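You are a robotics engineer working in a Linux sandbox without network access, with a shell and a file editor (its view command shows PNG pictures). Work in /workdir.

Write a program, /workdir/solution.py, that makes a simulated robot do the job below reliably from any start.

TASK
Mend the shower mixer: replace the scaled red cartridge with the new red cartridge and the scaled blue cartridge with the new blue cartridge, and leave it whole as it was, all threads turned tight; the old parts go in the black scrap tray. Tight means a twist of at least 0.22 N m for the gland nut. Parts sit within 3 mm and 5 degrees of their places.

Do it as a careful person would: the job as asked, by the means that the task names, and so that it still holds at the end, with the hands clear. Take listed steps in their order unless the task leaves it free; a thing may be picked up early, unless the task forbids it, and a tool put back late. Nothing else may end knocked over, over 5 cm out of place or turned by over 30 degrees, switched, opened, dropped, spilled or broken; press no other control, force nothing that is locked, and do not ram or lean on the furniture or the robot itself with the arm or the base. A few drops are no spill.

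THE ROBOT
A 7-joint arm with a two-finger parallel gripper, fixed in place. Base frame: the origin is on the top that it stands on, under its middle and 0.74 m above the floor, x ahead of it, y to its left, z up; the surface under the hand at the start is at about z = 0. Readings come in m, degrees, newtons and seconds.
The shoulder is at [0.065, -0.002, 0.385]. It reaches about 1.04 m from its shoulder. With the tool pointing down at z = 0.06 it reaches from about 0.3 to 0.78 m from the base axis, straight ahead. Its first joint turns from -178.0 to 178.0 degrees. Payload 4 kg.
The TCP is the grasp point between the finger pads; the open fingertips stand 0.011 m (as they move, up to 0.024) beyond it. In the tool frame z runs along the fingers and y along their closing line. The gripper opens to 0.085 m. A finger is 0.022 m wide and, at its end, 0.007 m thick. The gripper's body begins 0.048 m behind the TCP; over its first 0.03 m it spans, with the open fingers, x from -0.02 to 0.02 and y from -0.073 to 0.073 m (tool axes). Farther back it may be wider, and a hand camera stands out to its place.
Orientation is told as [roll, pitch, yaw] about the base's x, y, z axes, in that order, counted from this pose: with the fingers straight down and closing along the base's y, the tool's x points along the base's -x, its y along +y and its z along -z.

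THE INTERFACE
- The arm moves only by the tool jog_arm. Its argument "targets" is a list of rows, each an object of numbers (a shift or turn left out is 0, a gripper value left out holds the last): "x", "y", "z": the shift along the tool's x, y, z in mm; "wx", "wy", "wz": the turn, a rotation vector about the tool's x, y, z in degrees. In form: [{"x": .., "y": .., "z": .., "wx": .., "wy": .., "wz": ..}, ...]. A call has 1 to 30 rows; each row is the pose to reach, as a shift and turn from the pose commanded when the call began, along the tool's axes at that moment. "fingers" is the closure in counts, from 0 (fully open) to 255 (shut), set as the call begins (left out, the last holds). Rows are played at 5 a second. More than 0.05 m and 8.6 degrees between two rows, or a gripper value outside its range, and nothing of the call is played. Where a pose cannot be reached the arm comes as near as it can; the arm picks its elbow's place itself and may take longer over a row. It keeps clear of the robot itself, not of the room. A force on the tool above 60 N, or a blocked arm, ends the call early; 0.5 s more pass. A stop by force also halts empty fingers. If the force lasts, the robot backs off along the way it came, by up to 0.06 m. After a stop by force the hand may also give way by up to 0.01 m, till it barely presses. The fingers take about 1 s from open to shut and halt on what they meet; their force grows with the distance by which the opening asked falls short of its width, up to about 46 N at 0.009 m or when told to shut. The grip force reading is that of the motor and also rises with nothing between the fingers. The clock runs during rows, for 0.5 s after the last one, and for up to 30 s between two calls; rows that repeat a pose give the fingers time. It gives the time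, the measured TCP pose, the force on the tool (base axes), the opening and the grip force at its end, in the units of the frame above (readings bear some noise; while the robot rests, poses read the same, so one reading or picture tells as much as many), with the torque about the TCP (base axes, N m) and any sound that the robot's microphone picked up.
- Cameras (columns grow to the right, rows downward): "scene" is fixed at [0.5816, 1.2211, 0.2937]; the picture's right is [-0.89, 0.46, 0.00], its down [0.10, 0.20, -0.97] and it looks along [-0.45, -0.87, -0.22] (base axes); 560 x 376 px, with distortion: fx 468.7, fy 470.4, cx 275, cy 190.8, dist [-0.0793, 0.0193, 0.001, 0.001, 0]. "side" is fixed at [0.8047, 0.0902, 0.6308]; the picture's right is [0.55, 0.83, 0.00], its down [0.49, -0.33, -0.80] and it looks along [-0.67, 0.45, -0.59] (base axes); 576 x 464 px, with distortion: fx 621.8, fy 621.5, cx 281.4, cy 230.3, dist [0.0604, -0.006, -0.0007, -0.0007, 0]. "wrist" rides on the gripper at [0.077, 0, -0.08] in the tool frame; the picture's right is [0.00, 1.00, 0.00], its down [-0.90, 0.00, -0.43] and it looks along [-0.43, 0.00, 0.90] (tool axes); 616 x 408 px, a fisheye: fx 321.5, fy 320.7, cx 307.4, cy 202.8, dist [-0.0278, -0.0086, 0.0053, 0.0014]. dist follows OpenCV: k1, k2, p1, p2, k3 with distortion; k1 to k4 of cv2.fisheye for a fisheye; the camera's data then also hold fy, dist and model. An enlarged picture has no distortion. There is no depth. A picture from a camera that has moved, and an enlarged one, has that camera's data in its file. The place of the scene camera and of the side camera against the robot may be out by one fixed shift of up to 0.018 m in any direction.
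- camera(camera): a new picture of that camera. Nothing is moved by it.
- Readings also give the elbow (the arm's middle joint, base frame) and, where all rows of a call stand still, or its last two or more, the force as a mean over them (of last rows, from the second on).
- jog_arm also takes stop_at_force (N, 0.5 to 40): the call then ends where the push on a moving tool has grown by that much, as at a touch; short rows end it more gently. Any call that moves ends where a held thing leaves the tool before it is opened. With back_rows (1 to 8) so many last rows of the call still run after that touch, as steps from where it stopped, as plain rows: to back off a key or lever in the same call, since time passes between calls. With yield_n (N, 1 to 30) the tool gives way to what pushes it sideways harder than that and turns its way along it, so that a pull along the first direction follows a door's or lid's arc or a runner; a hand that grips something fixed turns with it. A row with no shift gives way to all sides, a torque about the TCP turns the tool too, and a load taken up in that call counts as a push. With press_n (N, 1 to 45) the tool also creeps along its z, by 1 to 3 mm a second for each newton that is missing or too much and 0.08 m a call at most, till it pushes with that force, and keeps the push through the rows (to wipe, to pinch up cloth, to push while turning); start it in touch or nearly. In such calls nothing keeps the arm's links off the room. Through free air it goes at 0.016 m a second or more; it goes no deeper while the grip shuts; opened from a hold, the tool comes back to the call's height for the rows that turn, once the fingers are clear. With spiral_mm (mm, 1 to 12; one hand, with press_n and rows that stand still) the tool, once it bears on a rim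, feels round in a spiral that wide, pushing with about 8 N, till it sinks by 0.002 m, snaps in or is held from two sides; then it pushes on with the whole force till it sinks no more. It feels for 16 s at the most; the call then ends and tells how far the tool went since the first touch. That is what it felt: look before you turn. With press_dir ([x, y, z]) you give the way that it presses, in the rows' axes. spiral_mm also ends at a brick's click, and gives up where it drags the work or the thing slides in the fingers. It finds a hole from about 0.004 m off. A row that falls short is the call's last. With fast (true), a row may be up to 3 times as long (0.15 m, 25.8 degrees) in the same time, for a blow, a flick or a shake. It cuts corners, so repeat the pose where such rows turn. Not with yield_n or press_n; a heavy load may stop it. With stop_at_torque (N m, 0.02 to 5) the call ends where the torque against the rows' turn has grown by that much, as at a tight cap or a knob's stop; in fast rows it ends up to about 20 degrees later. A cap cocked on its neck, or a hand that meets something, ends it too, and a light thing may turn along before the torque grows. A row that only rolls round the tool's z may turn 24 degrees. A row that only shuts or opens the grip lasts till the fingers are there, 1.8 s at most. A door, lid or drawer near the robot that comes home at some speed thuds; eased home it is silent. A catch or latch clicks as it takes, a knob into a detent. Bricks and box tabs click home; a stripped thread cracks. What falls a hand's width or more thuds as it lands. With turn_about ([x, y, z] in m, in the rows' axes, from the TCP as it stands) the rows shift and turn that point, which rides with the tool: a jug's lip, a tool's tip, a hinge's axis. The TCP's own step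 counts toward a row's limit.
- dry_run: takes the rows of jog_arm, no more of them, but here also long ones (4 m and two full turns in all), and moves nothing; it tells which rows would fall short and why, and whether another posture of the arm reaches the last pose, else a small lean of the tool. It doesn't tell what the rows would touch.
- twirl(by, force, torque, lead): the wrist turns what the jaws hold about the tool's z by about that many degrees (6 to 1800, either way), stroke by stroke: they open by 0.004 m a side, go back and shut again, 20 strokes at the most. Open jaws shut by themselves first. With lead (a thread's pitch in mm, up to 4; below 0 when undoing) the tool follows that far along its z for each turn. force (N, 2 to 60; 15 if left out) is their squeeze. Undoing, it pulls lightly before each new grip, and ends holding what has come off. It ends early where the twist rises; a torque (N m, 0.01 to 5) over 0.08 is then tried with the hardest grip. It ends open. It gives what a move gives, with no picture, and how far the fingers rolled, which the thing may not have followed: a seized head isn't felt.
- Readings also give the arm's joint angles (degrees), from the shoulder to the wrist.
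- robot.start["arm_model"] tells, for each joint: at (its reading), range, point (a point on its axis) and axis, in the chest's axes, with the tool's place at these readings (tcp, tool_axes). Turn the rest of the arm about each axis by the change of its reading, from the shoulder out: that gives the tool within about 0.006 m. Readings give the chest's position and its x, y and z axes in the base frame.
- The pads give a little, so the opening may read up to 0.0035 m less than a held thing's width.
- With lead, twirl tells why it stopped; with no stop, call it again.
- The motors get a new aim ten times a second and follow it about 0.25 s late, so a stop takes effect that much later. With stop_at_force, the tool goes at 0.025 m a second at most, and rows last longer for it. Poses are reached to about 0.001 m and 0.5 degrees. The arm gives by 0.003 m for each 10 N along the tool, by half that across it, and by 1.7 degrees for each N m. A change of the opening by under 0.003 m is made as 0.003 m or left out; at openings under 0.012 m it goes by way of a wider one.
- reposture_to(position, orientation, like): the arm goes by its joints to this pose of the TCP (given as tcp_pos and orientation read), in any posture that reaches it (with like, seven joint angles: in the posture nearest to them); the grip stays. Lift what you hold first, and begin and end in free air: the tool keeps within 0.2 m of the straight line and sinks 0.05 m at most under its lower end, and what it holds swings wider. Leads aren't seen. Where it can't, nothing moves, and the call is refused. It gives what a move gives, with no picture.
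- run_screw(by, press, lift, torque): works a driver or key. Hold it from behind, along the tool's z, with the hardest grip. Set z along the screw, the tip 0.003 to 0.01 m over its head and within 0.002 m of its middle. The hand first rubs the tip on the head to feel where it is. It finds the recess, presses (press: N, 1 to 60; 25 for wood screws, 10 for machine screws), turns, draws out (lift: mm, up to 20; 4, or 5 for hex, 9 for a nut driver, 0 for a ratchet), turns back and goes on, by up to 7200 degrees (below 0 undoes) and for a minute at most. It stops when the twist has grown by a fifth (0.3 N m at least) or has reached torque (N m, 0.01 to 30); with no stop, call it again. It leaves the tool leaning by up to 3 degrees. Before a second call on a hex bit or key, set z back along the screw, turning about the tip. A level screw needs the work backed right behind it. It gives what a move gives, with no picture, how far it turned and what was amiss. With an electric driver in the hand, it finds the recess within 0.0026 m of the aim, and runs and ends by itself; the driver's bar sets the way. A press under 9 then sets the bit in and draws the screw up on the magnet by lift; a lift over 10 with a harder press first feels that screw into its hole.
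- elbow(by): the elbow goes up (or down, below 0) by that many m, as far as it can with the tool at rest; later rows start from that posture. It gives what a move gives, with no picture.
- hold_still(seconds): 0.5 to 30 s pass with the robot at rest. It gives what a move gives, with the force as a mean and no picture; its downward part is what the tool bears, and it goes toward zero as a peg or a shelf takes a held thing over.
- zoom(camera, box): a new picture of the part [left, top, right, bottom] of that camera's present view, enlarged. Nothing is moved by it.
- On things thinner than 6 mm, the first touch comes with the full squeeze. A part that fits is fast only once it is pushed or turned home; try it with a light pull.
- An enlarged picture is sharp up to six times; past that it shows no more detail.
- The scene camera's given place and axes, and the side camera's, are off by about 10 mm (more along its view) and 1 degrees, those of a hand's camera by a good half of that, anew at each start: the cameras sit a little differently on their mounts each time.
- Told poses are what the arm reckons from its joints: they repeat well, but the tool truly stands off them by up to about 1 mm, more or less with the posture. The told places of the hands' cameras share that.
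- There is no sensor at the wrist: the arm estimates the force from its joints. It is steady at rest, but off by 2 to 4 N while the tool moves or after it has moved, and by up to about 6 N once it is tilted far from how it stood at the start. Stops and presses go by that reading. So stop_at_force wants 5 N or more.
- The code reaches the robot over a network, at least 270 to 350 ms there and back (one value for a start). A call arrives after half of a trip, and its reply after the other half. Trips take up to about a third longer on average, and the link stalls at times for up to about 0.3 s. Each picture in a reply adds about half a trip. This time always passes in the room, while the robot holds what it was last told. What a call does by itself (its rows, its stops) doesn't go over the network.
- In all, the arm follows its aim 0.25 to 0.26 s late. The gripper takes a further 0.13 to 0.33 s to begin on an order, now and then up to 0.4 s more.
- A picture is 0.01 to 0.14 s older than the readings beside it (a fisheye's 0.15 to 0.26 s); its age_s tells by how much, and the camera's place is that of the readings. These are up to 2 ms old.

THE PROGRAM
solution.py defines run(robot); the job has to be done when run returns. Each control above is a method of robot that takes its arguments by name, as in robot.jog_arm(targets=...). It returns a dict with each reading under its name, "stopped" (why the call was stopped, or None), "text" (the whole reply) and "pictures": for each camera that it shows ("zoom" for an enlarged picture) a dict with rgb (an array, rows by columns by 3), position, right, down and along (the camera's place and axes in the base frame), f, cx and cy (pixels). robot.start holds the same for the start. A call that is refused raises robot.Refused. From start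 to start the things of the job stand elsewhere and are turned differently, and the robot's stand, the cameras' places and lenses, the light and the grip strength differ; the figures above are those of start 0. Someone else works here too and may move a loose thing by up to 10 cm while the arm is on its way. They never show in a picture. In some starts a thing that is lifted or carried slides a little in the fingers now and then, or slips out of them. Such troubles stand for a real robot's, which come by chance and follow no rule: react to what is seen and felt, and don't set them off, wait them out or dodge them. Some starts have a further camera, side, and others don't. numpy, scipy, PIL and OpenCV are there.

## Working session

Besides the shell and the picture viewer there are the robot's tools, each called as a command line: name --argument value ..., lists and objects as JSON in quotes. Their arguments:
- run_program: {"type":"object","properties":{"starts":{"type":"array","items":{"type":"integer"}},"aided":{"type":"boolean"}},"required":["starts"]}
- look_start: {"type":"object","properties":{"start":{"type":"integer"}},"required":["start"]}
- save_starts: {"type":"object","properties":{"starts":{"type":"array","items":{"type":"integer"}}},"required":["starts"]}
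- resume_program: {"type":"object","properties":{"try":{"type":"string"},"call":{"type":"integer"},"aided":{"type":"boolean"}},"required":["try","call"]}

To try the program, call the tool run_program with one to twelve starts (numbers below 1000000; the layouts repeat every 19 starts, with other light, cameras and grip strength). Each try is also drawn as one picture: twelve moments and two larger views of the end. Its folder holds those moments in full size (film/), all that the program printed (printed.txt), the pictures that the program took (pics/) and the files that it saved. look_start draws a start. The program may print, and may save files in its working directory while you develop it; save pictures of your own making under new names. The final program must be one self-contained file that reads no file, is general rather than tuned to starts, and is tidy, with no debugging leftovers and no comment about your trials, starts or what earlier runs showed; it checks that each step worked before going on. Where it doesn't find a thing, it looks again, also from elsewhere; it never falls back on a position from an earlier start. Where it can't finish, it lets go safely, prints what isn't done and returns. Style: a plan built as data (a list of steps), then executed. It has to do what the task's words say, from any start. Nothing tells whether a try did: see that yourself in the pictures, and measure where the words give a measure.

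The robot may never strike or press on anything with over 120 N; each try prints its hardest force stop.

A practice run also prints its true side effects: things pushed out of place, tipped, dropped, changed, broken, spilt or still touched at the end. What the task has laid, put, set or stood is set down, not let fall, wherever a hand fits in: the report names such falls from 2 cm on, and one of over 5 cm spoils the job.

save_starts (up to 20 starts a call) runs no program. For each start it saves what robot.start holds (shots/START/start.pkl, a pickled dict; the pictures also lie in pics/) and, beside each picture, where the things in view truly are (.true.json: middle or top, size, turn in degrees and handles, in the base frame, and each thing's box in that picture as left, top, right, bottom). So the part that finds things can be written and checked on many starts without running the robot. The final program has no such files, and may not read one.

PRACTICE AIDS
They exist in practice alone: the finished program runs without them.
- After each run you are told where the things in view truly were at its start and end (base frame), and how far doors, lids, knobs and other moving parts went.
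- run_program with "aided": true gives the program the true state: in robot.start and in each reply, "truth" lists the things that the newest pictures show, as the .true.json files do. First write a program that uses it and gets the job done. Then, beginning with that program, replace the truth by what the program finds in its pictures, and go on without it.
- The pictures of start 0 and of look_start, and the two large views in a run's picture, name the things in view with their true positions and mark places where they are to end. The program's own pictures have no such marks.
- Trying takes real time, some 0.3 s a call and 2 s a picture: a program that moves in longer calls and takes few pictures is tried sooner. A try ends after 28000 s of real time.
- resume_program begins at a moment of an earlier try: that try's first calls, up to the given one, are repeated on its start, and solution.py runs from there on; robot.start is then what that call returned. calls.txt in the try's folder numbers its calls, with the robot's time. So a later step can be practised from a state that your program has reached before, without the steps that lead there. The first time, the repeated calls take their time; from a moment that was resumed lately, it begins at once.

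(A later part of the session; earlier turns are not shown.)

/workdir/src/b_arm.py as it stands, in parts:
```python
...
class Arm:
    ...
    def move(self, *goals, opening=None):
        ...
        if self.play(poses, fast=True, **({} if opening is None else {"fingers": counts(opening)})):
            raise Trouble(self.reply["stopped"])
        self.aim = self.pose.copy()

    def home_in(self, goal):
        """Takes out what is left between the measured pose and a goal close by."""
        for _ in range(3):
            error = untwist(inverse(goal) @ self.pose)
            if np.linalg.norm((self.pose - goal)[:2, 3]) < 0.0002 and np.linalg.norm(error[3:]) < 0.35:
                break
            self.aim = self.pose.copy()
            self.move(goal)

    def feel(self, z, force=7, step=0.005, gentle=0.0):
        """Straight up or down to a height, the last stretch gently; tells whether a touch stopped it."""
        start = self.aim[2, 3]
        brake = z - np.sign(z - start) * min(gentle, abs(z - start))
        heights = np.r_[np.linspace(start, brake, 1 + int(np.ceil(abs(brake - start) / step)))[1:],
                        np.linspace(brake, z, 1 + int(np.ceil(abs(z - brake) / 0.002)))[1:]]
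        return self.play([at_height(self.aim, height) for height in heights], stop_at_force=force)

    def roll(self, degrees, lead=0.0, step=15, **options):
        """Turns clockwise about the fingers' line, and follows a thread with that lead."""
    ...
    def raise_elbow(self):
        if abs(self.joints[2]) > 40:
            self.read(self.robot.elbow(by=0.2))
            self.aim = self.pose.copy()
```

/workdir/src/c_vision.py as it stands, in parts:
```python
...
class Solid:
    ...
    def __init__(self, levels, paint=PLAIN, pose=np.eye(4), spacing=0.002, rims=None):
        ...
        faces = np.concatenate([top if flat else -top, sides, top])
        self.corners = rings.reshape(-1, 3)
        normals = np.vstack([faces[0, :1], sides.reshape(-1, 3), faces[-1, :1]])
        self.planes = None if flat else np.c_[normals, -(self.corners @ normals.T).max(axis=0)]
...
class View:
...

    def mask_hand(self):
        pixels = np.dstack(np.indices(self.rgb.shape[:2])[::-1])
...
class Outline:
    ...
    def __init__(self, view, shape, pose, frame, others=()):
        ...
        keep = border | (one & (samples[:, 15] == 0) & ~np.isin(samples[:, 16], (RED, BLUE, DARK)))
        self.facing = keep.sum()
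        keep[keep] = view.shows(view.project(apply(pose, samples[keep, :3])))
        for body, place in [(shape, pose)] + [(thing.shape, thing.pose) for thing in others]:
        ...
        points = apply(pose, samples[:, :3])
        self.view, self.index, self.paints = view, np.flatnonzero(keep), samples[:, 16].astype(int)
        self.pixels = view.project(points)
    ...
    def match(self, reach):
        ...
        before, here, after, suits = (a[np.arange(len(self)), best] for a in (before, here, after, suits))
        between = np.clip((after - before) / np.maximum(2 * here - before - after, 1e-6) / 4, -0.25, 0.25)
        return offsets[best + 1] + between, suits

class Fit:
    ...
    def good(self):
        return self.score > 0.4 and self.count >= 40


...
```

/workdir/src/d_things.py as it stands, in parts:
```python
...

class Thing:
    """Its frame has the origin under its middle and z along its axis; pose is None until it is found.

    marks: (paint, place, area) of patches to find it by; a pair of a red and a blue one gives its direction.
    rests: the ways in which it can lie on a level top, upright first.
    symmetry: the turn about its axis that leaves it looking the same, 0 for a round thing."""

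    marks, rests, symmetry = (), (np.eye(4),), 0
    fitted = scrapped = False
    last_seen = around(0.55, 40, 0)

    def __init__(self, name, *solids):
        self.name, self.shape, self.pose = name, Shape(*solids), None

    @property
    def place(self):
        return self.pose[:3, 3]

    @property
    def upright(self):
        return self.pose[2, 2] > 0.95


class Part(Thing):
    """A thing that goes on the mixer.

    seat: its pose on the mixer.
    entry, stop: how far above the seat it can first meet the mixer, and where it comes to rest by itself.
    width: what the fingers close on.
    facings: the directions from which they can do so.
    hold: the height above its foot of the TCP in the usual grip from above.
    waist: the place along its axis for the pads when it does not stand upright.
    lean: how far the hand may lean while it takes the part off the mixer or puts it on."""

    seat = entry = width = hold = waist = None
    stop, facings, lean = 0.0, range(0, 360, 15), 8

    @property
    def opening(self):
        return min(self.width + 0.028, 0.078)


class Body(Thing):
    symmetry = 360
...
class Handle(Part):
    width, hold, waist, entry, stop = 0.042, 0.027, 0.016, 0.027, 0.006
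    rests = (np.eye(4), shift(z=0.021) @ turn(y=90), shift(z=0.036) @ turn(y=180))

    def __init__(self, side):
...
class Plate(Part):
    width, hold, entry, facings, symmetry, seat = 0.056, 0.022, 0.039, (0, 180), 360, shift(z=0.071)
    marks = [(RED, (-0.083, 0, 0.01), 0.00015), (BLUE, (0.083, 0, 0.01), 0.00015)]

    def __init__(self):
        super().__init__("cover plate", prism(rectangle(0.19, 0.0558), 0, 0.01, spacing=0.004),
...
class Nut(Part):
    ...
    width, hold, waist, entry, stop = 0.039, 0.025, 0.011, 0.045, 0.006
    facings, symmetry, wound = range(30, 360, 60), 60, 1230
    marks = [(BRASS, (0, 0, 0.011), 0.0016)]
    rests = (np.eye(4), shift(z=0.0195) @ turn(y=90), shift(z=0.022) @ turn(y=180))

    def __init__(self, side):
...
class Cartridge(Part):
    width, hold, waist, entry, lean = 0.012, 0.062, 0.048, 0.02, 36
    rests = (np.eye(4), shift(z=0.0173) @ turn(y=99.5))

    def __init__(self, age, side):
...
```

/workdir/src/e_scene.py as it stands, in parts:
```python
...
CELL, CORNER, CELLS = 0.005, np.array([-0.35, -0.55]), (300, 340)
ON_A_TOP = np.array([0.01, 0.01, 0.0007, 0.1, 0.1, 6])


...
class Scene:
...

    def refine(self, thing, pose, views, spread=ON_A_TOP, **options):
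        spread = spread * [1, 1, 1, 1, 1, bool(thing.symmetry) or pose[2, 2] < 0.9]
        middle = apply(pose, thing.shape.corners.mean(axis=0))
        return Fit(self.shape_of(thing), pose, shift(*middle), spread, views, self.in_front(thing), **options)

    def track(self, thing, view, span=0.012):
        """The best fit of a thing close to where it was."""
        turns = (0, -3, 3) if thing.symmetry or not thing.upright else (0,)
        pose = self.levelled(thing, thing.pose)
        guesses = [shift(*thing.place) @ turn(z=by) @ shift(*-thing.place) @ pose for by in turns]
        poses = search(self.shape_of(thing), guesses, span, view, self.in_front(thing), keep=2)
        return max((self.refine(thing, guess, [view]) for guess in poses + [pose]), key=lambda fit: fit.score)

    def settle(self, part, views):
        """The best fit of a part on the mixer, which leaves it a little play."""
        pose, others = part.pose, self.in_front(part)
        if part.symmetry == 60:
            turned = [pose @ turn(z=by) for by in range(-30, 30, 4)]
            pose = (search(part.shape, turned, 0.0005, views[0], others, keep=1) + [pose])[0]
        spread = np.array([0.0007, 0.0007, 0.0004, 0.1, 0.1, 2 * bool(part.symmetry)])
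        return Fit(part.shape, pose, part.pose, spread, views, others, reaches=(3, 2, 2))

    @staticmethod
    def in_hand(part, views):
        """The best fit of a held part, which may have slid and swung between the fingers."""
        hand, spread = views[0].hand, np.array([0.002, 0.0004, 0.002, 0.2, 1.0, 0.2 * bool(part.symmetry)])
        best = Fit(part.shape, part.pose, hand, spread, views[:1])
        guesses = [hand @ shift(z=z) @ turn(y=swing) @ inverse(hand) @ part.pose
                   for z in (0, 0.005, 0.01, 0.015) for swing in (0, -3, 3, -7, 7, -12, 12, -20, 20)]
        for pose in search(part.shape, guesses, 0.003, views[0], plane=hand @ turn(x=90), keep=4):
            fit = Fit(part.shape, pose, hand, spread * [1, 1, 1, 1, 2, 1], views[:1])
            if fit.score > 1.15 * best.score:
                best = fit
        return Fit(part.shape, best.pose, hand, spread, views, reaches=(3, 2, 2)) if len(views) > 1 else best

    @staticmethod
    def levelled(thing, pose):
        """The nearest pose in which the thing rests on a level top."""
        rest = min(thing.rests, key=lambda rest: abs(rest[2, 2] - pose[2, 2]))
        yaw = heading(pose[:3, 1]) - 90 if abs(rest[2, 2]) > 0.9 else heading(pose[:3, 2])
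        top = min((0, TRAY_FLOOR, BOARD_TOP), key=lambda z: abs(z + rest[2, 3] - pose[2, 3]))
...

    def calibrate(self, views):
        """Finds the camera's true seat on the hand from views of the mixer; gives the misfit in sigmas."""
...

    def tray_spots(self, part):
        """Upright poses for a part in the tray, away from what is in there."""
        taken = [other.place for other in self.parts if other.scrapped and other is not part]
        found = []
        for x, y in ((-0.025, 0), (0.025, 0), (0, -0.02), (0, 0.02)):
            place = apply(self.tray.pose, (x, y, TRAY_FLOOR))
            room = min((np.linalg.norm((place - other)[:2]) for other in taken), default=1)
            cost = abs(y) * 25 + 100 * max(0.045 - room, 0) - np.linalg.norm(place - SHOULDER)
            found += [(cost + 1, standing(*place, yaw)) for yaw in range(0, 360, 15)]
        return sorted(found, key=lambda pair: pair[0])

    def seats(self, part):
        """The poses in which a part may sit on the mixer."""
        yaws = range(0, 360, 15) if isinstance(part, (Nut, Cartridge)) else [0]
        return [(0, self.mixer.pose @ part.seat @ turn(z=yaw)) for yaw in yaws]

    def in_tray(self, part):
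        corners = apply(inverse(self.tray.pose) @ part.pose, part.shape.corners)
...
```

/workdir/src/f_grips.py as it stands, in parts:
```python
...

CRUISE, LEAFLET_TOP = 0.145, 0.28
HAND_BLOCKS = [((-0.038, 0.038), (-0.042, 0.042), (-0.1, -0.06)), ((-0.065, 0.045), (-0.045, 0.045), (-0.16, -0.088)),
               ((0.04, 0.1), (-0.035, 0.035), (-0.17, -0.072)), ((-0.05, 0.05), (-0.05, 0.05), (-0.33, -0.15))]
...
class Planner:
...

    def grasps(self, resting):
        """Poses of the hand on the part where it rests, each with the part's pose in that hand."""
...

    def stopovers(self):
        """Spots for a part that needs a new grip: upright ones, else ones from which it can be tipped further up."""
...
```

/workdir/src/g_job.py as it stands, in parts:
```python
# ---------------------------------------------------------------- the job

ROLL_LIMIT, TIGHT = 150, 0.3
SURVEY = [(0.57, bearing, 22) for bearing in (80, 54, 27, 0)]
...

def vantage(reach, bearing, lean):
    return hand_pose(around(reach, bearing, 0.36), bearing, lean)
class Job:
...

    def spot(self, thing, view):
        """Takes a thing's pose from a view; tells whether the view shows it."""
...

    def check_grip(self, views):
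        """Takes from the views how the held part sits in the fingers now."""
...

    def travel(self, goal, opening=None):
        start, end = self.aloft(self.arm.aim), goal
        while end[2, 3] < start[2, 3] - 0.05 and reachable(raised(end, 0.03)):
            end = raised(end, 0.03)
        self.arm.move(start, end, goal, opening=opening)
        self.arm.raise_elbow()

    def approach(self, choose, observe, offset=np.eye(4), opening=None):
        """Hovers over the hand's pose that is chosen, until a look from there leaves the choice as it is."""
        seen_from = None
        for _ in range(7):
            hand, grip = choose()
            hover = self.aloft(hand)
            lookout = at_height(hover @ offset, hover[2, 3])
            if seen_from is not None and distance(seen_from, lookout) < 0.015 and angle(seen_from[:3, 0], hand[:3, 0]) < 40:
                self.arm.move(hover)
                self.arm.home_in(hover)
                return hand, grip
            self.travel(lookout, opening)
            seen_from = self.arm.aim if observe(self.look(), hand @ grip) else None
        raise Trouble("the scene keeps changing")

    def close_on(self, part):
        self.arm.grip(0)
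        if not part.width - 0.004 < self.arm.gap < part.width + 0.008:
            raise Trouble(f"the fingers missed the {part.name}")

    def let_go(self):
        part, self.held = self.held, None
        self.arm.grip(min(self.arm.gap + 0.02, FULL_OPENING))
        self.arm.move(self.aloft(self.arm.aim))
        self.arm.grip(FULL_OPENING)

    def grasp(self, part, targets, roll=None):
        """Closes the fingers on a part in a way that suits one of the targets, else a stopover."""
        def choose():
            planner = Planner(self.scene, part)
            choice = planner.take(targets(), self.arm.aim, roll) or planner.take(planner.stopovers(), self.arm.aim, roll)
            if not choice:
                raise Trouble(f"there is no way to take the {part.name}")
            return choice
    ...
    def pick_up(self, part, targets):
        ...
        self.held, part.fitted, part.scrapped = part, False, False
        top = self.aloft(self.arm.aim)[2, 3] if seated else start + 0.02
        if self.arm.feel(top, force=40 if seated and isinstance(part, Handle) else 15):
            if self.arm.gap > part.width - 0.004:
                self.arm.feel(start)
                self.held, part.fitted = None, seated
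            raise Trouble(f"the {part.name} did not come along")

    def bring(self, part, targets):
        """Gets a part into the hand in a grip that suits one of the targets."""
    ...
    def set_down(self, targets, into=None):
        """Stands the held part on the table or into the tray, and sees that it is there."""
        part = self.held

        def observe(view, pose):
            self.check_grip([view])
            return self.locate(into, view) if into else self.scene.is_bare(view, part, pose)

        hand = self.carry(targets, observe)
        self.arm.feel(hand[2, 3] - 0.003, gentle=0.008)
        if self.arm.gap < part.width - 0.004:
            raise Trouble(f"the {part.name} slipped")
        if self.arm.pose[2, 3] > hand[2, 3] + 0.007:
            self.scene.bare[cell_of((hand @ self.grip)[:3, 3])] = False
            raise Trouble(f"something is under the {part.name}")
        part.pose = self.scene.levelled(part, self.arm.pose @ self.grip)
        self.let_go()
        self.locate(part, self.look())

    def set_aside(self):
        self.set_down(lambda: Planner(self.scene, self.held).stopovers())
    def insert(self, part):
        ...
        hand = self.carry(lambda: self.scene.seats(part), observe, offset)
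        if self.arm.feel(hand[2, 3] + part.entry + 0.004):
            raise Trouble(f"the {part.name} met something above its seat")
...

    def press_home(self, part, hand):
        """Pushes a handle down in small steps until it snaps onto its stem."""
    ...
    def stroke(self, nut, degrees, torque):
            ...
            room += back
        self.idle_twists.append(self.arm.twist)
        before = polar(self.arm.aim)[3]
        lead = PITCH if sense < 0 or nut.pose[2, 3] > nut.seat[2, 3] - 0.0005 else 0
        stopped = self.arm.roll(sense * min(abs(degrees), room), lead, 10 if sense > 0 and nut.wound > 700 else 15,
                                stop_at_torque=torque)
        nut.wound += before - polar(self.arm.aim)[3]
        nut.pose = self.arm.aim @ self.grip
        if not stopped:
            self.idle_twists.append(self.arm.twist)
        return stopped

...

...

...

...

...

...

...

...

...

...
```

```bash
cd /workdir && rm -rf tmp/src_011 && cp -r src tmp/src_011 && python3 - <<'EOF'
import re
def sub(f,a,b,n=1):
    s=open(f).read(); assert s.count(a)>=1,(f,a); open(f,'w').write(s.replace(a,b) if n==0 else s.replace(a,b,n))
def cut(f,a,b,new):
    s=open(f).read(); i=s.index(a); j=s.index(b,i) if b else len(s); open(f,'w').write(s[:i]+new+s[j:])
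f='src/b_arm.py'
cut(f,'''            raise Trouble(self.reply["stopped"])
        self.aim = self.pose.copy()

    def home_in''','    def roll(','''            raise Trouble(self.reply["stopped"])
        self.reconcile()

    def reconcile(self):
        """In free air the readings scatter about the commanded pose; a wide miss means that a stop has reset it."""
        miss = untwist(inverse(self.aim) @ self.pose)
        wide = np.linalg.norm(miss[:3]) > 0.0012 or np.linalg.norm(miss[3:]) > 0.5
        self.aim = self.aim @ twist(miss * (1 if wide else 0.4))

    def feel(self, goal, force=7, step=0.005, gentle=0.0):
        """Straight up or down to a pose, the last stretch gently; tells whether a touch stopped it."""
        start, end = self.aim[2, 3], goal[2, 3]
        brake = end - np.sign(end - start) * min(gentle, abs(end - start))
        heights = np.r_[np.linspace(start, brake, 1 + int(np.ceil(abs(brake - start) / step)))[1:],
                        np.linspace(brake, end, 1 + int(np.ceil(abs(end - brake) / 0.002)))[1:]]
        return self.play([at_height(goal, height) for height in heights], stop_at_force=force)

''')
sub(f,'''            self.read(self.robot.elbow(by=0.2))
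            self.aim = self.pose.copy()''','''            self.read(self.robot.elbow(by=0.2))
            self.reconcile()''')

f='src/c_vision.py'
cut(f,'    def mask_hand(self):','    @property\n    def pose','''    def cover(self, bodies):
        """The pixels that convex sets of points cover."""
        mask = np.zeros(self.rgb.shape[:2], np.uint8)
        for points in bodies:
            cv2.fillConvexPoly(mask, cv2.convexHull(self.project(points).round().astype(np.int32)), 1)
        return mask > 0

    def mask_hand(self):
        ahead = self.rays(np.dstack(np.indices(self.rgb.shape[:2])[::-1])) @ self.pose[:3, 2] > 0.5
        fingers = self.cover(apply(self.hand, between(hull)) for hull in finger_hulls(self.gap))
        self.clear = ndimage.binary_erosion(ahead & ~fingers, iterations=2)

''')
sub(f,'''        self.corners = rings.reshape(-1, 3)
''','''        self.paint, self.corners = paint, rings.reshape(-1, 3)
''')
sub(f,'''        self.facing = keep.sum()
''','')
sub(f,'''        self.view, self.index, self.paints = view, np.flatnonzero(keep), samples[:, 16].astype(int)''','''        self.view, self.paints = view, samples[:, 16].astype(int)''')
sub(f,'''        between = np.clip((after - before) / np.maximum(2 * here - before - after, 1e-6) / 4, -0.25, 0.25)
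        return offsets[best + 1] + between, suits''','''        fraction = np.clip((after - before) / np.maximum(2 * here - before - after, 1e-6) / 4, -0.25, 0.25)
        return offsets[best + 1] + fraction, suits''')

f='src/d_things.py'
cut(f,'class Thing:','class Body','''class Thing:
    """Its frame has the origin under its middle and z along its axis; pose is None until it is found.

    marks: (paint, place, area) of patches to find it by; a pair of a red and a blue one gives its direction.
    tilts: the turns about its y with which it lies on a level top, upright first.
    symmetry: the turn about its axis that leaves it looking the same, 0 for a round thing."""

    marks, tilts, symmetry = (), (0,), 0
    fitted = scrapped = False
    last_seen = around(0.55, 40, 0)

    def __init__(self, name, *solids):
        self.name, self.shape, self.pose = name, Shape(*solids), None
        self.rests = [self.tipped(y=tilt) for tilt in self.tilts]

    def tipped(self, x=0, y=0):
        """The pose in which it touches a level top when it is turned so."""
        return raised(turn(x, y), -lowest(turn(x, y), self.shape.corners))

    @property
    def place(self):
        return self.pose[:3, 3]

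    @property
    def upright(self):
        return self.pose[2, 2] > 0.95


class Part(Thing):
    """A thing that goes on the mixer.

    seat: its pose on the mixer.
    entry, stop: how far above the seat it can first meet the mixer, and where it comes to rest by itself.
    width: what the fingers close on.
    facings: the directions from which they can do so.
    hold: the height above its foot of the TCP in the usual grip from above.
    waist: the place along its axis for the pads when it does not stand upright.
    lean: how far the hand may lean while it takes the part off the mixer or puts it on.
    pull: the force that may be needed to lift it.
    askew: turns about its x and y with which it may come to lean on something."""

    seat = entry = width = hold = waist = None
    stop, facings, lean, pull = 0.0, range(0, 360, 15), 8, 15
    askew = [(0, 25), (0, 60), (0, 120), (0, 155)]

    @property
    def opening(self):
        return min(self.width + 0.028, 0.078)


''')
sub(f,'''    width, hold, waist, entry, stop = 0.042, 0.027, 0.016, 0.027, 0.006
    rests = (np.eye(4), shift(z=0.021) @ turn(y=90), shift(z=0.036) @ turn(y=180))
''','''    width, hold, waist, entry, stop, pull, tilts = 0.042, 0.027, 0.016, 0.027, 0.006, 40, (0, 90, 180)
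''')
sub(f,'''    marks = [(RED, (-0.083, 0, 0.01), 0.00015), (BLUE, (0.083, 0, 0.01), 0.00015)]
''','''    marks = [(RED, (-0.083, 0, 0.01), 0.00015), (BLUE, (0.083, 0, 0.01), 0.00015)]
    askew = [(x, 0) for x in (-60, -40, -20, 20, 40, 60)] + [(0, y) for y in (-30, -15, 15, 30)]
''')
sub(f,'''    facings, symmetry, wound = range(30, 360, 60), 60, 1230
    marks = [(BRASS, (0, 0, 0.011), 0.0016)]
    rests = (np.eye(4), shift(z=0.0195) @ turn(y=90), shift(z=0.022) @ turn(y=180))
''','''    facings, symmetry, tilts, wound = range(30, 360, 60), 60, (0, 90, 180), 1230
    marks = [(BRASS, (0, 0, 0.011), 0.0016)]
''')
sub(f,'''    width, hold, waist, entry, lean = 0.012, 0.062, 0.048, 0.02, 36
    rests = (np.eye(4), shift(z=0.0173) @ turn(y=99.5))
''','''    width, hold, waist, entry, lean, tilts = 0.012, 0.062, 0.048, 0.02, 36, (0, 99.5)
    askew = [(0, 30), (0, 55), (0, 80), (0, 120), (0, 140)]
''')
EOF
python3 - <<'EOF'
import os; os.chdir('/workdir')
exec(''.join(open(f'src/{n}.py').read() for n in('a_geom','b_arm','c_vision','d_things')))
for t in (Handle('red'),Nut('red'),Cartridge('new','red'),Plate(),Tray(),Body()): print(t.name,[round(r[2,3],4) for r in t.rests])
EOF
```

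```text
red handle [np.float64(0.0), np.float64(0.021), np.float64(0.036)]
red gland nut [np.float64(0.0), np.float64(0.0195), np.float64(0.022)]
new red cartridge [np.float64(0.0), np.float64(0.0173)]
cover plate [np.float64(0.0)]
scrap tray [np.float64(0.0)]
mixer [np.float64(0.0)]
```

```bash
cd /workdir && cat > tmp/ed.py <<'EOF'
def sub(f,a,b,n=1):
    s=open(f).read(); assert s.count(a)>=1,(f,a); open(f,'w').write(s.replace(a,b) if n==0 else s.replace(a,b,n))
def cut(f,a,b,new):
    s=open(f).read(); i=s.index(a); j=s.index(b,i) if b else len(s); open(f,'w').write(s[:i]+new+s[j:])
EOF
python3 - <<'EOF'
exec(open('/workdir/tmp/ed.py').read())
f='/workdir/src/e_scene.py'
sub(f,'''ON_A_TOP = np.array([0.01, 0.01, 0.0007, 0.1, 0.1, 6])
''','''ON_A_TOP, ANYHOW = np.array([0.01, 0.01, 0.0007, 0.1, 0.1, 6]), np.array([0.01, 0.01, 0.01, 12, 12, 12])
''')
cut(f,'    def refine(self','    def calibrate(self','''    def refine(self, thing, pose, views, spread=ON_A_TOP, **options):
        spread = spread * [1, 1, 1, 1, 1, bool(thing.symmetry) or pose[2, 2] < 0.9]
        middle = apply(pose, thing.shape.corners.mean(axis=0))
        return Fit(self.shape_of(thing), pose, shift(*middle), spread, views, self.in_front(thing), **options)

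    def track(self, thing, view, span=0.012):
        """The best fit of a thing close to where it was."""
        turns = (0, -3, 3) if thing.symmetry or not thing.upright else (0,)
        pose = self.levelled(thing, thing.pose)
        guesses = [shift(*thing.place) @ turn(z=by) @ shift(*-thing.place) @ pose for by in turns]
        poses = search(self.shape_of(thing), guesses, span, view, self.in_front(thing), keep=2)
        return max((self.refine(thing, guess, [view]) for guess in poses + [pose]), key=lambda fit: fit.score)

    def settle(self, part, views):
        """The best fit of a part on its stem or in its bore, at whatever height it has come to rest."""
        seat, others = self.mixer.pose @ part.seat, self.in_front(part)
        believed = seat if part.pose is None else part.pose
        spread = np.array([0.0007, 0.0007, 0.0004, 0.1, 0.1, 2 * bool(part.symmetry)])

        def best_at(heights):
            spins = range(-30, 30, 4) if part.symmetry == 60 else [0]
            guesses = [at_height(believed, z) @ turn(z=spin) for z in heights for spin in spins]
            poses = search(part.shape, guesses, 0.0005, views[0], others, keep=2) or [believed]
            return max((Fit(part.shape, pose, pose, spread, views, others, (3, 2, 2)) for pose in poses),
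                       key=lambda fit: fit.score)

        same, other = best_at([believed[2, 3]]), best_at(seat[2, 3] + np.arange(0, part.entry + 0.001, 0.003))
        return other if other.score > 1.2 * same.score else same

    @staticmethod
    def in_hand(part, views):
        """The best fit of a held part, which may have slid and swung between the fingers."""
        hand, spread = views[0].hand, np.array([0.002, 0.0004, 0.002, 0.2, 1.0, 0.2 * bool(part.symmetry)])
        best = Fit(part.shape, part.pose, hand, spread, views[:1])
        guesses = [hand @ shift(z=z) @ turn(y=swing) @ inverse(hand) @ part.pose
                   for z in (-0.005, 0, 0.005, 0.01, 0.015) for swing in (0, -3, 3, -7, 7, -12, 12, -20, 20)]
        for pose in search(part.shape, guesses, 0.005, views[0], plane=hand @ turn(x=90), keep=4):
            fit = Fit(part.shape, pose, hand, spread * [1, 1, 1, 1, 2, 1], views[:1])
            if fit.score > 1.15 * best.score:
                best = fit
        if len(views) > 1:
            best.pose = Fit(part.shape, best.pose, hand, spread, views, reaches=(3, 2, 2)).pose
        return best

    @staticmethod
    def levelled(thing, pose, within=2.0):
        """The pose in which the thing rests on a level top, if there is one within so many degrees of this."""
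        rest = min(thing.rests, key=lambda rest: abs(rest[2, 2] - pose[2, 2]))
        if abs(angle(pose[:3, 2], UP) - angle(rest[:3, 2], UP)) > within:
            return pose
        yaw = heading(pose[:3, 1]) - 90 if abs(rest[2, 2]) > 0.9 else heading(pose[:3, 2])
        z = pose[2, 3] - rest[2, 3]
        top = min((0, TRAY_FLOOR, BOARD_TOP), key=lambda top: abs(top - z))
        return standing(pose[0, 3], pose[1, 3], top if z < 0.0095 else z, yaw) @ rest

    def patches(self, thing, view, paint):
        """The patches of a paint in a view that no other known thing accounts for."""
        if paint == PLAIN:
            mask = ndimage.binary_fill_holes(~self.table_like(cv2.GaussianBlur(view.rgb, (0, 0), 1)) & view.clear)
        elif paint == DARK:
            grey, _, light = self.against_table(cv2.GaussianBlur(view.rgb, (0, 0), 1.5))
            mask = (light < 0.25) | ((light < 0.8) & (grey > 0.07))
            return view.blobs(ndimage.binary_opening(ndimage.binary_fill_holes(mask & view.clear), iterations=3))
        else:
            mask = view.tints[..., paint - 1] > {RED: 0.18, BLUE: 0.12, BRASS: 0.5}[paint]
        others = self.in_front(thing) if paint != PLAIN else self.known(thing)
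        taken = view.cover(apply(other.pose, piece.corners) for other in others for piece in other.shape.pieces
                           if paint in (PLAIN, piece.paint))
        mask &= ~ndimage.binary_dilation(taken, iterations=2)
        return view.blobs(mask if paint in (RED, BLUE) else ndimage.binary_opening(mask, iterations=2))

    def guesses(self, thing, view, rests):
        """Groups of poses that the coloured patches of a view suggest."""
        groups = MIXER_MARKS if thing is self.mixer else [thing.marks]
        patches = {paint: self.patches(thing, view, paint) for paint, _, _ in groups[0]}

        def sightings(mark, rest):
            paint, point, area = mark
            places = [(view.ground(pixel, apply(rest, point)[2]), size) for pixel, size in patches[paint]]
            return [place for place, size in places
                    if 0.2 < size * np.sum((place - view.eye) ** 2) / area < 2.5 and 0.2 < radius(place) < 1.0]

        for marks, rest in itertools.product(groups, rests):
            points = apply(rest, [mark[1] for mark in marks])
            if thing.symmetry == 360:
                middle, span = points.mean(axis=0), np.linalg.norm(points[1] - points[0])
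                for red, blue in itertools.product(*(sightings(mark, rest) for mark in marks)):
                    if abs(np.linalg.norm(blue - red) / span - 1) < 0.12:
                        yield [standing(*(red + blue)[:2] / 2, 0, heading(blue - red) + by) @ shift(*-middle[:2]) @ rest
                               for by in (0, -2, 2)]
                continue
            yaws = range(0, 360, 10) if abs(rest[2, 2]) < 0.99 else range(0, max(thing.symmetry, 1), 6)
            for mark, point in zip(marks, points):
                for place in sightings(mark, rest):
                    yield [standing(*place[:2], 0, yaw) @ shift(*-point[:2]) @ rest for yaw in yaws]

    def candidates(self, thing, views, rests):
        """Fits in single views from every guess, the likeliest first."""
        shape, others, span = self.shape_of(thing), self.in_front(thing), 0.015 if thing is self.tray else 0.007
        fits = [self.refine(thing, pose, [view]) for view in views for guesses in self.guesses(thing, view, rests)
                for pose in search(shape, guesses, span, view, others, keep=1)]
        return sorted(fits, key=lambda fit: -fit.weight)

    def discover(self, thing, views, together=True):
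        """The best fit of a thing that rests on the table or the board anywhere in the views, or None."""
        tops = (0, BOARD_TOP) if isinstance(thing, Part) else (0,)
        fits = self.candidates(thing, views, [raised(rest, top) for rest in thing.rests for top in tops])
        if together and len(views) > 1:
            fits = [self.refine(thing, fit.pose, views) for fit in fits if fit.score > 0.3]
        return max(fits, key=lambda fit: fit.weight, default=None)

    def pin_down(self, part, views):
        """The best fit in several views of a part that may have fallen and may lean on something."""
        plate = self.named("cover plate")
        tops = [0, BOARD_TOP] + [plate.seat[2, 3] + 0.01] * (plate.fitted and isinstance(part, Handle))
        rests = [raised(rest, top) for rest in part.rests for top in tops]
        fits = [self.refine(part, fit.pose, views, ANYHOW, reaches=(7, 5, 4, 3, 2, 2))
                for fit in self.candidates(part, views, rests + [part.tipped(*by) for by in part.askew])[:24]]
        if not fits:
            return None
        free = max(fits, key=lambda fit: fit.weight)
        flat = self.refine(part, self.levelled(part, free.pose, 8), views)
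        return flat if flat.score > 0.9 * free.score else free

''')
sub(f,'''    def in_tray(self, part):''','''    def is_home(self, part, play=0.0):
        """Whether a part sits in its place on the mixer, or that much above it."""
        if not part.fitted:
            return False
        x, y, z = (inverse(part.seat) @ self.on_mixer(part))[:3, 3]
        return bool(np.hypot(x, y) < 0.003 and z < play + 0.0025)

    def in_tray(self, part):
        if part.pose is None or part.fitted:
            return False''')
cut(f,'    def tray_spots(self','    def seats(self','''    def tray_spots(self, part):
        """Poses for a part in the tray, away from what is in there; upright ones cost least."""
        taken = [other.place for other in self.parts if other.scrapped and other is not part]
        found = []
        for x, y in ((-0.025, 0), (0.025, 0), (0, -0.02), (0, 0.02)):
            place = apply(self.tray.pose, (x, y, TRAY_FLOOR))
            room = min((np.linalg.norm((place - other)[:2]) for other in taken), default=1)
            cost = 1 + abs(y) * 25 + 100 * max(0.045 - room, 0) - np.linalg.norm(place - SHOULDER)
            found += [(cost, standing(*place, yaw)) for yaw in range(0, 360, 15)]
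            for yaw in (heading(self.tray.pose[:3, 0]) + by for by in ((90, 270) if x else (0, 180))):
                found += [(cost + 2, standing(*place, yaw) @ shift(-0.035) @ rest) for rest in part.rests[1:]]
        return sorted(found, key=lambda pair: pair[0])

''')
f='/workdir/src/c_vision.py'
sub(f,'''        return self.score > 0.4 and self.count >= 40
''','''        return self.score > 0.4 and self.count >= 30

    @property
    def weight(self):
        return self.score * min(1, self.count / 100) ** 0.5
''')
f='/workdir/src/f_grips.py'
cut(f,'    def grasps(self','    def stopovers(self','''    def sunk(self, points):
        """By how much the deepest of some points lies in what is on the table."""
        return float((self.floor[cell_of(points)] + 0.0005 - points[:, 2]).max())

    def grasps(self, resting):
        """Poses of the hand on the part where it rests, each with the part's pose in that hand."""
        part = self.part
        if resting[2, 2] > 0.8:
            poses = [resting]
            local = [hand_pose((0, 0, part.hold), yaw, lean) for yaw in part.facings for lean in range(-30, 31, 10)]
        else:
            spins = range(0, 360, part.symmetry or 30)
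            level_y = heading(-resting[2, :2]) if not part.symmetry and resting[2, 2] > -0.999 else 0
            poses = [resting @ turn(z=level_y + spin) for spin in spins]
            local = [hand_pose((0, 0, part.waist), yaw, lean) @ shift(z=-0.01)
                     for yaw in (0, 180) for lean in range(-180, 180, 5)] if part.waist else []
        foot = lowest(resting, part.shape.corners)
        tips = [(x, 0, finger_reach(part.width)) for x in (-0.012, 0.012)]
        for pose, grasp in itertools.product(poses, local):
            hand = pose @ grasp
            if abs(hand[2, 1]) < MOST_SLANT and hand[2, 2] < -np.cos(np.radians(MOST_LEAN)):
                hand = raised(hand, max(0, foot + 0.0022 - lowest(hand, tips)))
                hand = raised(hand, np.clip(self.sunk(apply(hand, self.cloud)) + 0.0001, 0, 0.004))
                yield hand, inverse(hand) @ pose

    def cost(self, hand, pose):
        """What speaks against this pose of the hand with the part at that pose; infinite where it can't be."""
        lean, foot = angle(hand[:3, 2], -UP), lowest(pose, self.part.shape.corners)
        on_mixer = pose[2, 2] > 0.99 and foot > 0.03
        if abs(hand[2, 1]) > MOST_SLANT or lean > (self.part.lean if on_mixer else MOST_LEAN):
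            return np.inf
        if not reachable(hand) or not reachable(raised(hand, CRUISE - foot)):
            return np.inf
        points = apply(hand, self.cloud)
        if not on_mixer:
            points[:, 2] += np.clip(foot + 0.001 - points[:, 2].min(), 0, FINGERS_FIRST)
        if self.sunk(points) > 0:
            return np.inf
        cells = cell_of(points)
        stretch, bend, roll = posture(hand)
        by_leaflet = np.mean(self.scene.tall[cells] & (points[:, 2] < LEAFLET_TOP))
        cramped = not on_mixer and (points[:, 2] < self.margins[cells]).any()
        return (cramped + lean * (0.02 if hand[2, 0] >= 0 else 0.035) + 2 * abs(hand[2, 1]) + 0.3 * (roll / 150) ** 2
                + 20 * max(stretch - 0.69, 0) + 0.04 * max(28 - bend, 0) + (by_leaflet > 0) + 20 * by_leaflet)

''')
sub(f,'''CRUISE, LEAFLET_TOP = 0.145, 0.28
''','''CRUISE, LEAFLET_TOP, FINGERS_FIRST = 0.145, 0.28, 0.008
MOST_LEAN, MOST_SLANT = 62, 0.45
''')
EOF
```

```text
(no output)
```

```bash
cd /workdir && python3 - <<'EOF'
exec(open('/workdir/tmp/ed.py').read())
f='/workdir/src/g_job.py'
cut(f,'ROLL_LIMIT, TIGHT','def vantage','''ROLL_LIMIT, TIGHT, NEARLY_DOWN = 150, 0.3, 1020
SURVEY = [(0.57, bearing, 22) for bearing in (80, 54, 27, 0)]
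FARTHER = ([(0.72, bearing, 35) for bearing in (85, 62, 38, 14, -10)]
           + [(0.42, bearing, 0) for bearing in (80, 50, 20, -10)])


''')
cut(f,'    def spot(self','    def check_grip(self','''    def look_around(self, point, height=0.2):
        """Three views from above a point, each from another side."""
        point = around(np.clip(radius(point), 0.37, 0.68), np.clip(azimuth(point), -40, 88), height)
        if self.scene.tall[cell_of(point[:2] + polygon(24, 0.12))].any():
            point = around(min(radius(point), 0.66), azimuth(point), LEAFLET_TOP + 0.04)
        views = []
        for roll in (-110, 0, 110) if self.arm.joints[6] < 0 else (110, 0, -110):
            self.travel(hand_pose(point, azimuth(point) + roll), FULL_OPENING)
            views.append(self.look())
        return views

    def spot(self, thing, view):
        """Takes a thing's pose from a view; tells whether the view shows it."""
        fit = None if thing.pose is None else self.scene.track(thing, view)
        if not (fit and fit.good) and (thing.pose is None or not isinstance(thing, Part)):
            fit = self.scene.discover(thing, [view])
        if fit and fit.good:
            self.scene.put(thing, fit.pose)
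        return bool(fit and fit.good)

    def examine(self, part, point):
        """Looks closely for a part round a point, on the mixer too; tells whether it is found."""
        views, scene = self.look_around(point), self.scene
        scene.forget(part)
        for thing in scene.known(*(other for other in scene.parts if other.fitted)):
            fit = scene.refine(thing, thing.pose, views)
            if fit.good:
                scene.put(thing, fit.pose)
        seated = scene.settle(part, views)
        fit = max(filter(None, [scene.pin_down(part, views), seated]), key=lambda fit: fit.weight)
        if seated.good and distance(seated.pose, fit.pose) < 0.003 and fit.pose[2, 2] > 0.997:
            fit = seated
        if fit.good:
            part.pose, part.fitted = fit.pose, fit is seated
        return fit.good

    def hunt(self, thing):
        """Looks for a thing where it was last, and then from high up over the whole table."""
        self.scene.forget(thing)
        if isinstance(thing, Part) and self.examine(thing, thing.last_seen):
            if np.linalg.norm((thing.place - self.arm.aim[:3, 3])[:2]) < 0.13 or self.examine(thing, thing.place):
                return
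        for pose in sorted((vantage(*place) for place in SURVEY + FARTHER),
                           key=lambda pose: np.linalg.norm((pose[:3, 3] - thing.last_seen)[:2])):
            self.travel(pose, None if self.held else FULL_OPENING)
            if self.spot(thing, self.look()) and (not isinstance(thing, Part) or self.examine(thing, thing.place)):
                return
        raise Trouble(f"the {thing.name} is nowhere in sight")

    def locate(self, thing, view):
        """Takes a thing's pose from a view, else hunts for it; tells whether the view was enough."""
        carrier = self.scene.mixer if thing.fitted else thing
        if not self.spot(carrier, view):
            self.hunt(carrier)
            return False
        if thing.fitted:
            fit = self.scene.settle(thing, self.look_closer(view, thing)[:1])
            if not fit.good:
                self.hunt(thing)
                return False
            thing.pose = fit.pose
        return True

'''.replace("self.look_closer(view, thing)[:1]","[view]"))
cut(f,'    def travel(self','    def bring(self','''    def travel(self, goal, opening=None):
        start, end = self.aloft(self.arm.aim), goal
        while end[2, 3] < start[2, 3] - 0.05 and reachable(raised(end, 0.03)):
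            end = raised(end, 0.03)
        self.arm.move(start, end, goal, opening=opening)
        self.arm.raise_elbow()

    def lift(self, height):
        """Straight up to a height; tells whether something holds the hand back."""
        return self.arm.feel(at_height(self.arm.aim, height), self.held.pull if self.held else 15)

    def approach(self, choose, observe, offset=np.eye(4), opening=None):
        """Hovers over the hand's pose that is chosen, until a look from there leaves the choice as it is."""
        seen_from = None
        for _ in range(7):
            hand, grip = choose()
            hover = self.aloft(hand)
            lookout = at_height(hover @ offset, hover[2, 3])
            if (seen_from is not None and distance(seen_from, lookout) < 0.015
                    and angle(seen_from[:3, 0], hand[:3, 0]) < 40):
                if np.abs(untwist(inverse(self.arm.aim) @ hover) * [1, 1, 1, 0.001, 0.001, 0.001]).max() > 0.002:
                    self.arm.move(hover)
                return hand, grip
            self.travel(lookout, opening)
            seen_from = self.arm.aim if observe(self.look(), hand @ grip) else None
        raise Trouble("the scene keeps changing")

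    def close_on(self, part):
        self.arm.grip(0)
        if not part.width - 0.004 < self.arm.gap < part.width + 0.008:
            raise Trouble(f"the fingers missed the {part.name}")

    def check_held(self):
        if self.arm.gap < self.held.width - 0.004:
            raise Trouble(f"the {self.held.name} slipped")

    def let_go(self):
        self.held = None
        self.arm.grip(min(self.arm.gap + 0.02, FULL_OPENING))
        self.arm.move(self.aloft(self.arm.aim))
        self.arm.grip(FULL_OPENING)

    def grasp(self, part, targets, roll=None):
        """Closes the fingers on a part in a way that suits one of the targets, else a stopover."""
        def choose():
            planner, start = Planner(self.scene, part), self.arm.aim
            choice = planner.take(targets(), start, roll) or planner.take(planner.stopovers(), start, roll)
            if not choice:
                raise Trouble(f"there is no way to take the {part.name}")
            return choice

        if part.pose is None:
            self.hunt(part)
        hand, grip = self.approach(choose, lambda view, _: self.locate(part, view), opening=part.opening)
        if self.arm.feel(hand, gentle=0.004) and self.arm.pose[2, 3] > hand[2, 3] + 0.002:
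            raise Trouble(f"something is in the way of the {part.name}")
        x, _, z = (inverse(self.arm.pose) @ hand)[:3, 3]
        self.close_on(part)
        self.grip = shift(x, 0, z) @ grip

    def pick_up(self, part, targets):
        self.grasp(part, targets, -ROLL_LIMIT if isinstance(part, Nut) and part.fitted else None)
        start, seated = self.arm.aim, part.fitted
        if seated and isinstance(part, Nut):
            self.work_loose(part)
        self.held, part.fitted, part.scrapped = part, False, False
        if self.lift(self.aloft(start)[2, 3] if part.place[2] > 0.03 else start[2, 3] + 0.02):
            self.check_held()
            self.arm.feel(at_height(self.arm.aim, start[2, 3]))
            self.held, part.fitted = None, seated
            raise Trouble(f"the {part.name} did not come along")

''')
cut(f,'        hand = self.carry(targets, observe)\n','    def set_aside','''        hand = self.carry(targets, observe)
        self.arm.feel(raised(hand, -0.01), gentle=0.016)
        self.check_held()
        if self.arm.pose[2, 3] > hand[2, 3] + FINGERS_FIRST + 0.003:
            self.scene.bare[cell_of((hand @ self.grip)[:3, 3])] = False
            raise Trouble(f"something is under the {part.name}")
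        part.pose = hand @ self.grip
        self.let_go()
        self.locate(part, self.look())

''')
cut(f,'        if self.arm.feel(hand[2, 3] + part.entry','    def press_home','''        if self.arm.feel(raised(hand, part.entry + 0.004)):
            raise Trouble(f"the {part.name} was stopped above its seat")
        self.arm.reconcile()
        for tries_left in (2, 1, 0):
            self.arm.feel(at_height(hand if tries_left == 2 else self.arm.aim, hand[2, 3] + part.stop - 0.005),
                          step=0.003, gentle=0.014)
            self.check_held()
            if self.arm.pose[2, 3] < hand[2, 3] + part.stop + 0.0025:
                return hand
            if tries_left:
                self.arm.play([self.arm.aim] * 2, press_n=8, spiral_mm=2, press_dir=list(-self.arm.aim[2, :3]))
        raise Trouble(f"the {part.name} does not go on")

''')
cut(f,'        self.idle_twists.append(self.arm.twist)\n        before','    def pull_tight','''        self.idle_twists.append(self.arm.twist)
        before = polar(self.arm.aim)[3]
        step = 3 if sense > 0 and nut.wound > NEARLY_DOWN - 1 else 15
        stopped = self.arm.roll(sense * min(abs(degrees), room), PITCH, step, stop_at_torque=torque)
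        nut.wound += before - polar(self.arm.aim)[3]
        nut.pose = self.arm.aim @ self.grip
        if not stopped:
            self.idle_twists.append(self.arm.twist)
        return stopped

    def work_loose(self, nut):
        """Unscrews the gripped nut until a light pull lifts it."""
        for _ in range(12):
            if nut.wound > 1:
                self.stroke(nut, -nut.wound, 0.7)
                continue
            start = self.arm.aim
            if not self.arm.feel(raised(start, 0.006), step=0.002) or self.arm.gap < nut.width - 0.004:
                return
            self.arm.play([start])
            nut.wound = 180
        raise Trouble(f"the {nut.name} does not come off")

''')
cut(f,'''        top = self.aloft(self.arm.aim)[2, 3]
        if top > self.arm.aim''','    # -------------','''        top = self.aloft(self.arm.aim)[2, 3]
        if top > self.arm.aim[2, 3] + 0.002:
            self.lift(top)

''')
cut(f,'        for roll in (-110, 0, 110):\n            self.travel(hand_pose(mixer.place','        self.scene.calibrate(self.overview)\n','''        self.overview += self.look_around(mixer.place, 0.17)
''')
cut(f,'''        if part.fitted or part.pose is None or self.held is part:''','    def attempt','''        self.bring(part, targets)
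        self.set_down(targets)

    def scrap(self, part):
        def targets():
            return self.scene.tray_spots(part)

        if self.held is part or not self.scene.in_tray(part):
            self.bring(part, targets)
            self.set_down(targets, self.scene.tray)
        part.scrapped = self.scene.in_tray(part)
        if not part.scrapped:
            raise Trouble(f"the {part.name} is not in the tray")

    def fit(self, part):
        play = part.stop if isinstance(part, Nut) else 0
        if not self.scene.is_home(part, play):
            self.bring(part, lambda: self.scene.seats(part))
            hand = self.insert(part)
            if isinstance(part, Handle):
                self.press_home(part, hand)
            part.pose, part.fitted, part.wound = raised(hand, play) @ self.grip, True, 0
            self.let_go()
        self.locate(part, self.look())
        if not self.scene.is_home(part, play):
            raise Trouble(f"the {part.name} is not in its place")

    def tighten(self, nut):
        if not nut.fitted:
            self.fit(nut)
        self.grasp(nut, lambda: None, ROLL_LIMIT)
        self.idle_twists = [self.arm.twist]
        while not (self.stroke(nut, max(NEARLY_DOWN - nut.wound, 0) or 90, TIGHT) and self.pull_tight()):
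            if nut.wound > 2000:
                raise Trouble(f"the {nut.name} does not come tight")
        self.let_go()
        self.locate(nut, self.look())
        if not self.scene.is_home(nut):
            raise Trouble(f"the {nut.name} is not all the way down")

    def inspect(self, thing):
        """Sees that the outer parts are on the mixer, or that the old ones are in the tray."""
        point = around(min(radius(thing.place), 0.68), azimuth(thing.place), 0.18)
        self.travel(hand_pose(point, azimuth(point)), FULL_OPENING)
        for part in self.scene.parts:
            if thing is self.scene.tray and part.name.startswith("scaled"):
                self.locate(part, self.look())
                self.scrap(part)
            elif thing is self.scene.mixer and isinstance(part, (Handle, Plate)):
                self.locate(part, self.look())
                if not self.scene.is_home(part):
                    raise Trouble(f"the {part.name} is not in its place")

''')
cut(f,'    def withdraw','\nPLAN','''    def withdraw(self):
        """Puts down what is in the hand, if need be just where it is, and takes the hand up and away."""
        for last_try in (False, False, True):
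            with contextlib.suppress(Trouble, self.robot.Refused):
                self.recover()
                if self.held and last_try:
                    self.arm.feel(at_height(self.arm.aim, 0.02))
                    self.let_go()
                if self.held:
                    self.set_aside()
                self.travel(vantage(0.5, np.clip(azimuth(self.arm.aim[:3, 3]), 0, 80), 0), FULL_OPENING)
                return

''')
sub(f,'''    ("inspect", "mixer"),
''','''    ("inspect", "scrap tray"),
    ("inspect", "mixer"),
''')
sub(f,'''        part = self.held
        slipped = part is not None and self.arm.gap < part.width - 0.004
        if slipped:
''','''        part = self.held
        if part and self.arm.gap < part.width - 0.004:
''')
EOF
sed -n '/def stroke/,/def work_loose/p' src/g_job.py
```

```text
    def stroke(self, nut, degrees, torque):
        """Turns the gripped nut clockwise by up to so much, with a new grip where the wrist has run out.

        Tells whether the twist has stopped it."""
        sense = np.sign(degrees)
        room = ROLL_LIMIT + sense * polar(self.arm.aim)[3]
        if room < 20:
            back = 60 * ((2 * ROLL_LIMIT + 10 - room) // 60)
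            self.arm.grip(nut.width + 0.017)
            if self.arm.roll(-sense * back, step=22):
                raise Trouble(self.arm.reply["stopped"])
            self.close_on(nut)
            room += back
        self.idle_twists.append(self.arm.twist)
        before = polar(self.arm.aim)[3]
        step = 3 if sense > 0 and nut.wound > NEARLY_DOWN - 1 else 15
        stopped = self.arm.roll(sense * min(abs(degrees), room), PITCH, step, stop_at_torque=torque)
        nut.wound += before - polar(self.arm.aim)[3]
        nut.pose = self.arm.aim @ self.grip
        if not stopped:
            self.idle_twists.append(self.arm.twist)
        return stopped

    def work_loose(self, nut):
```

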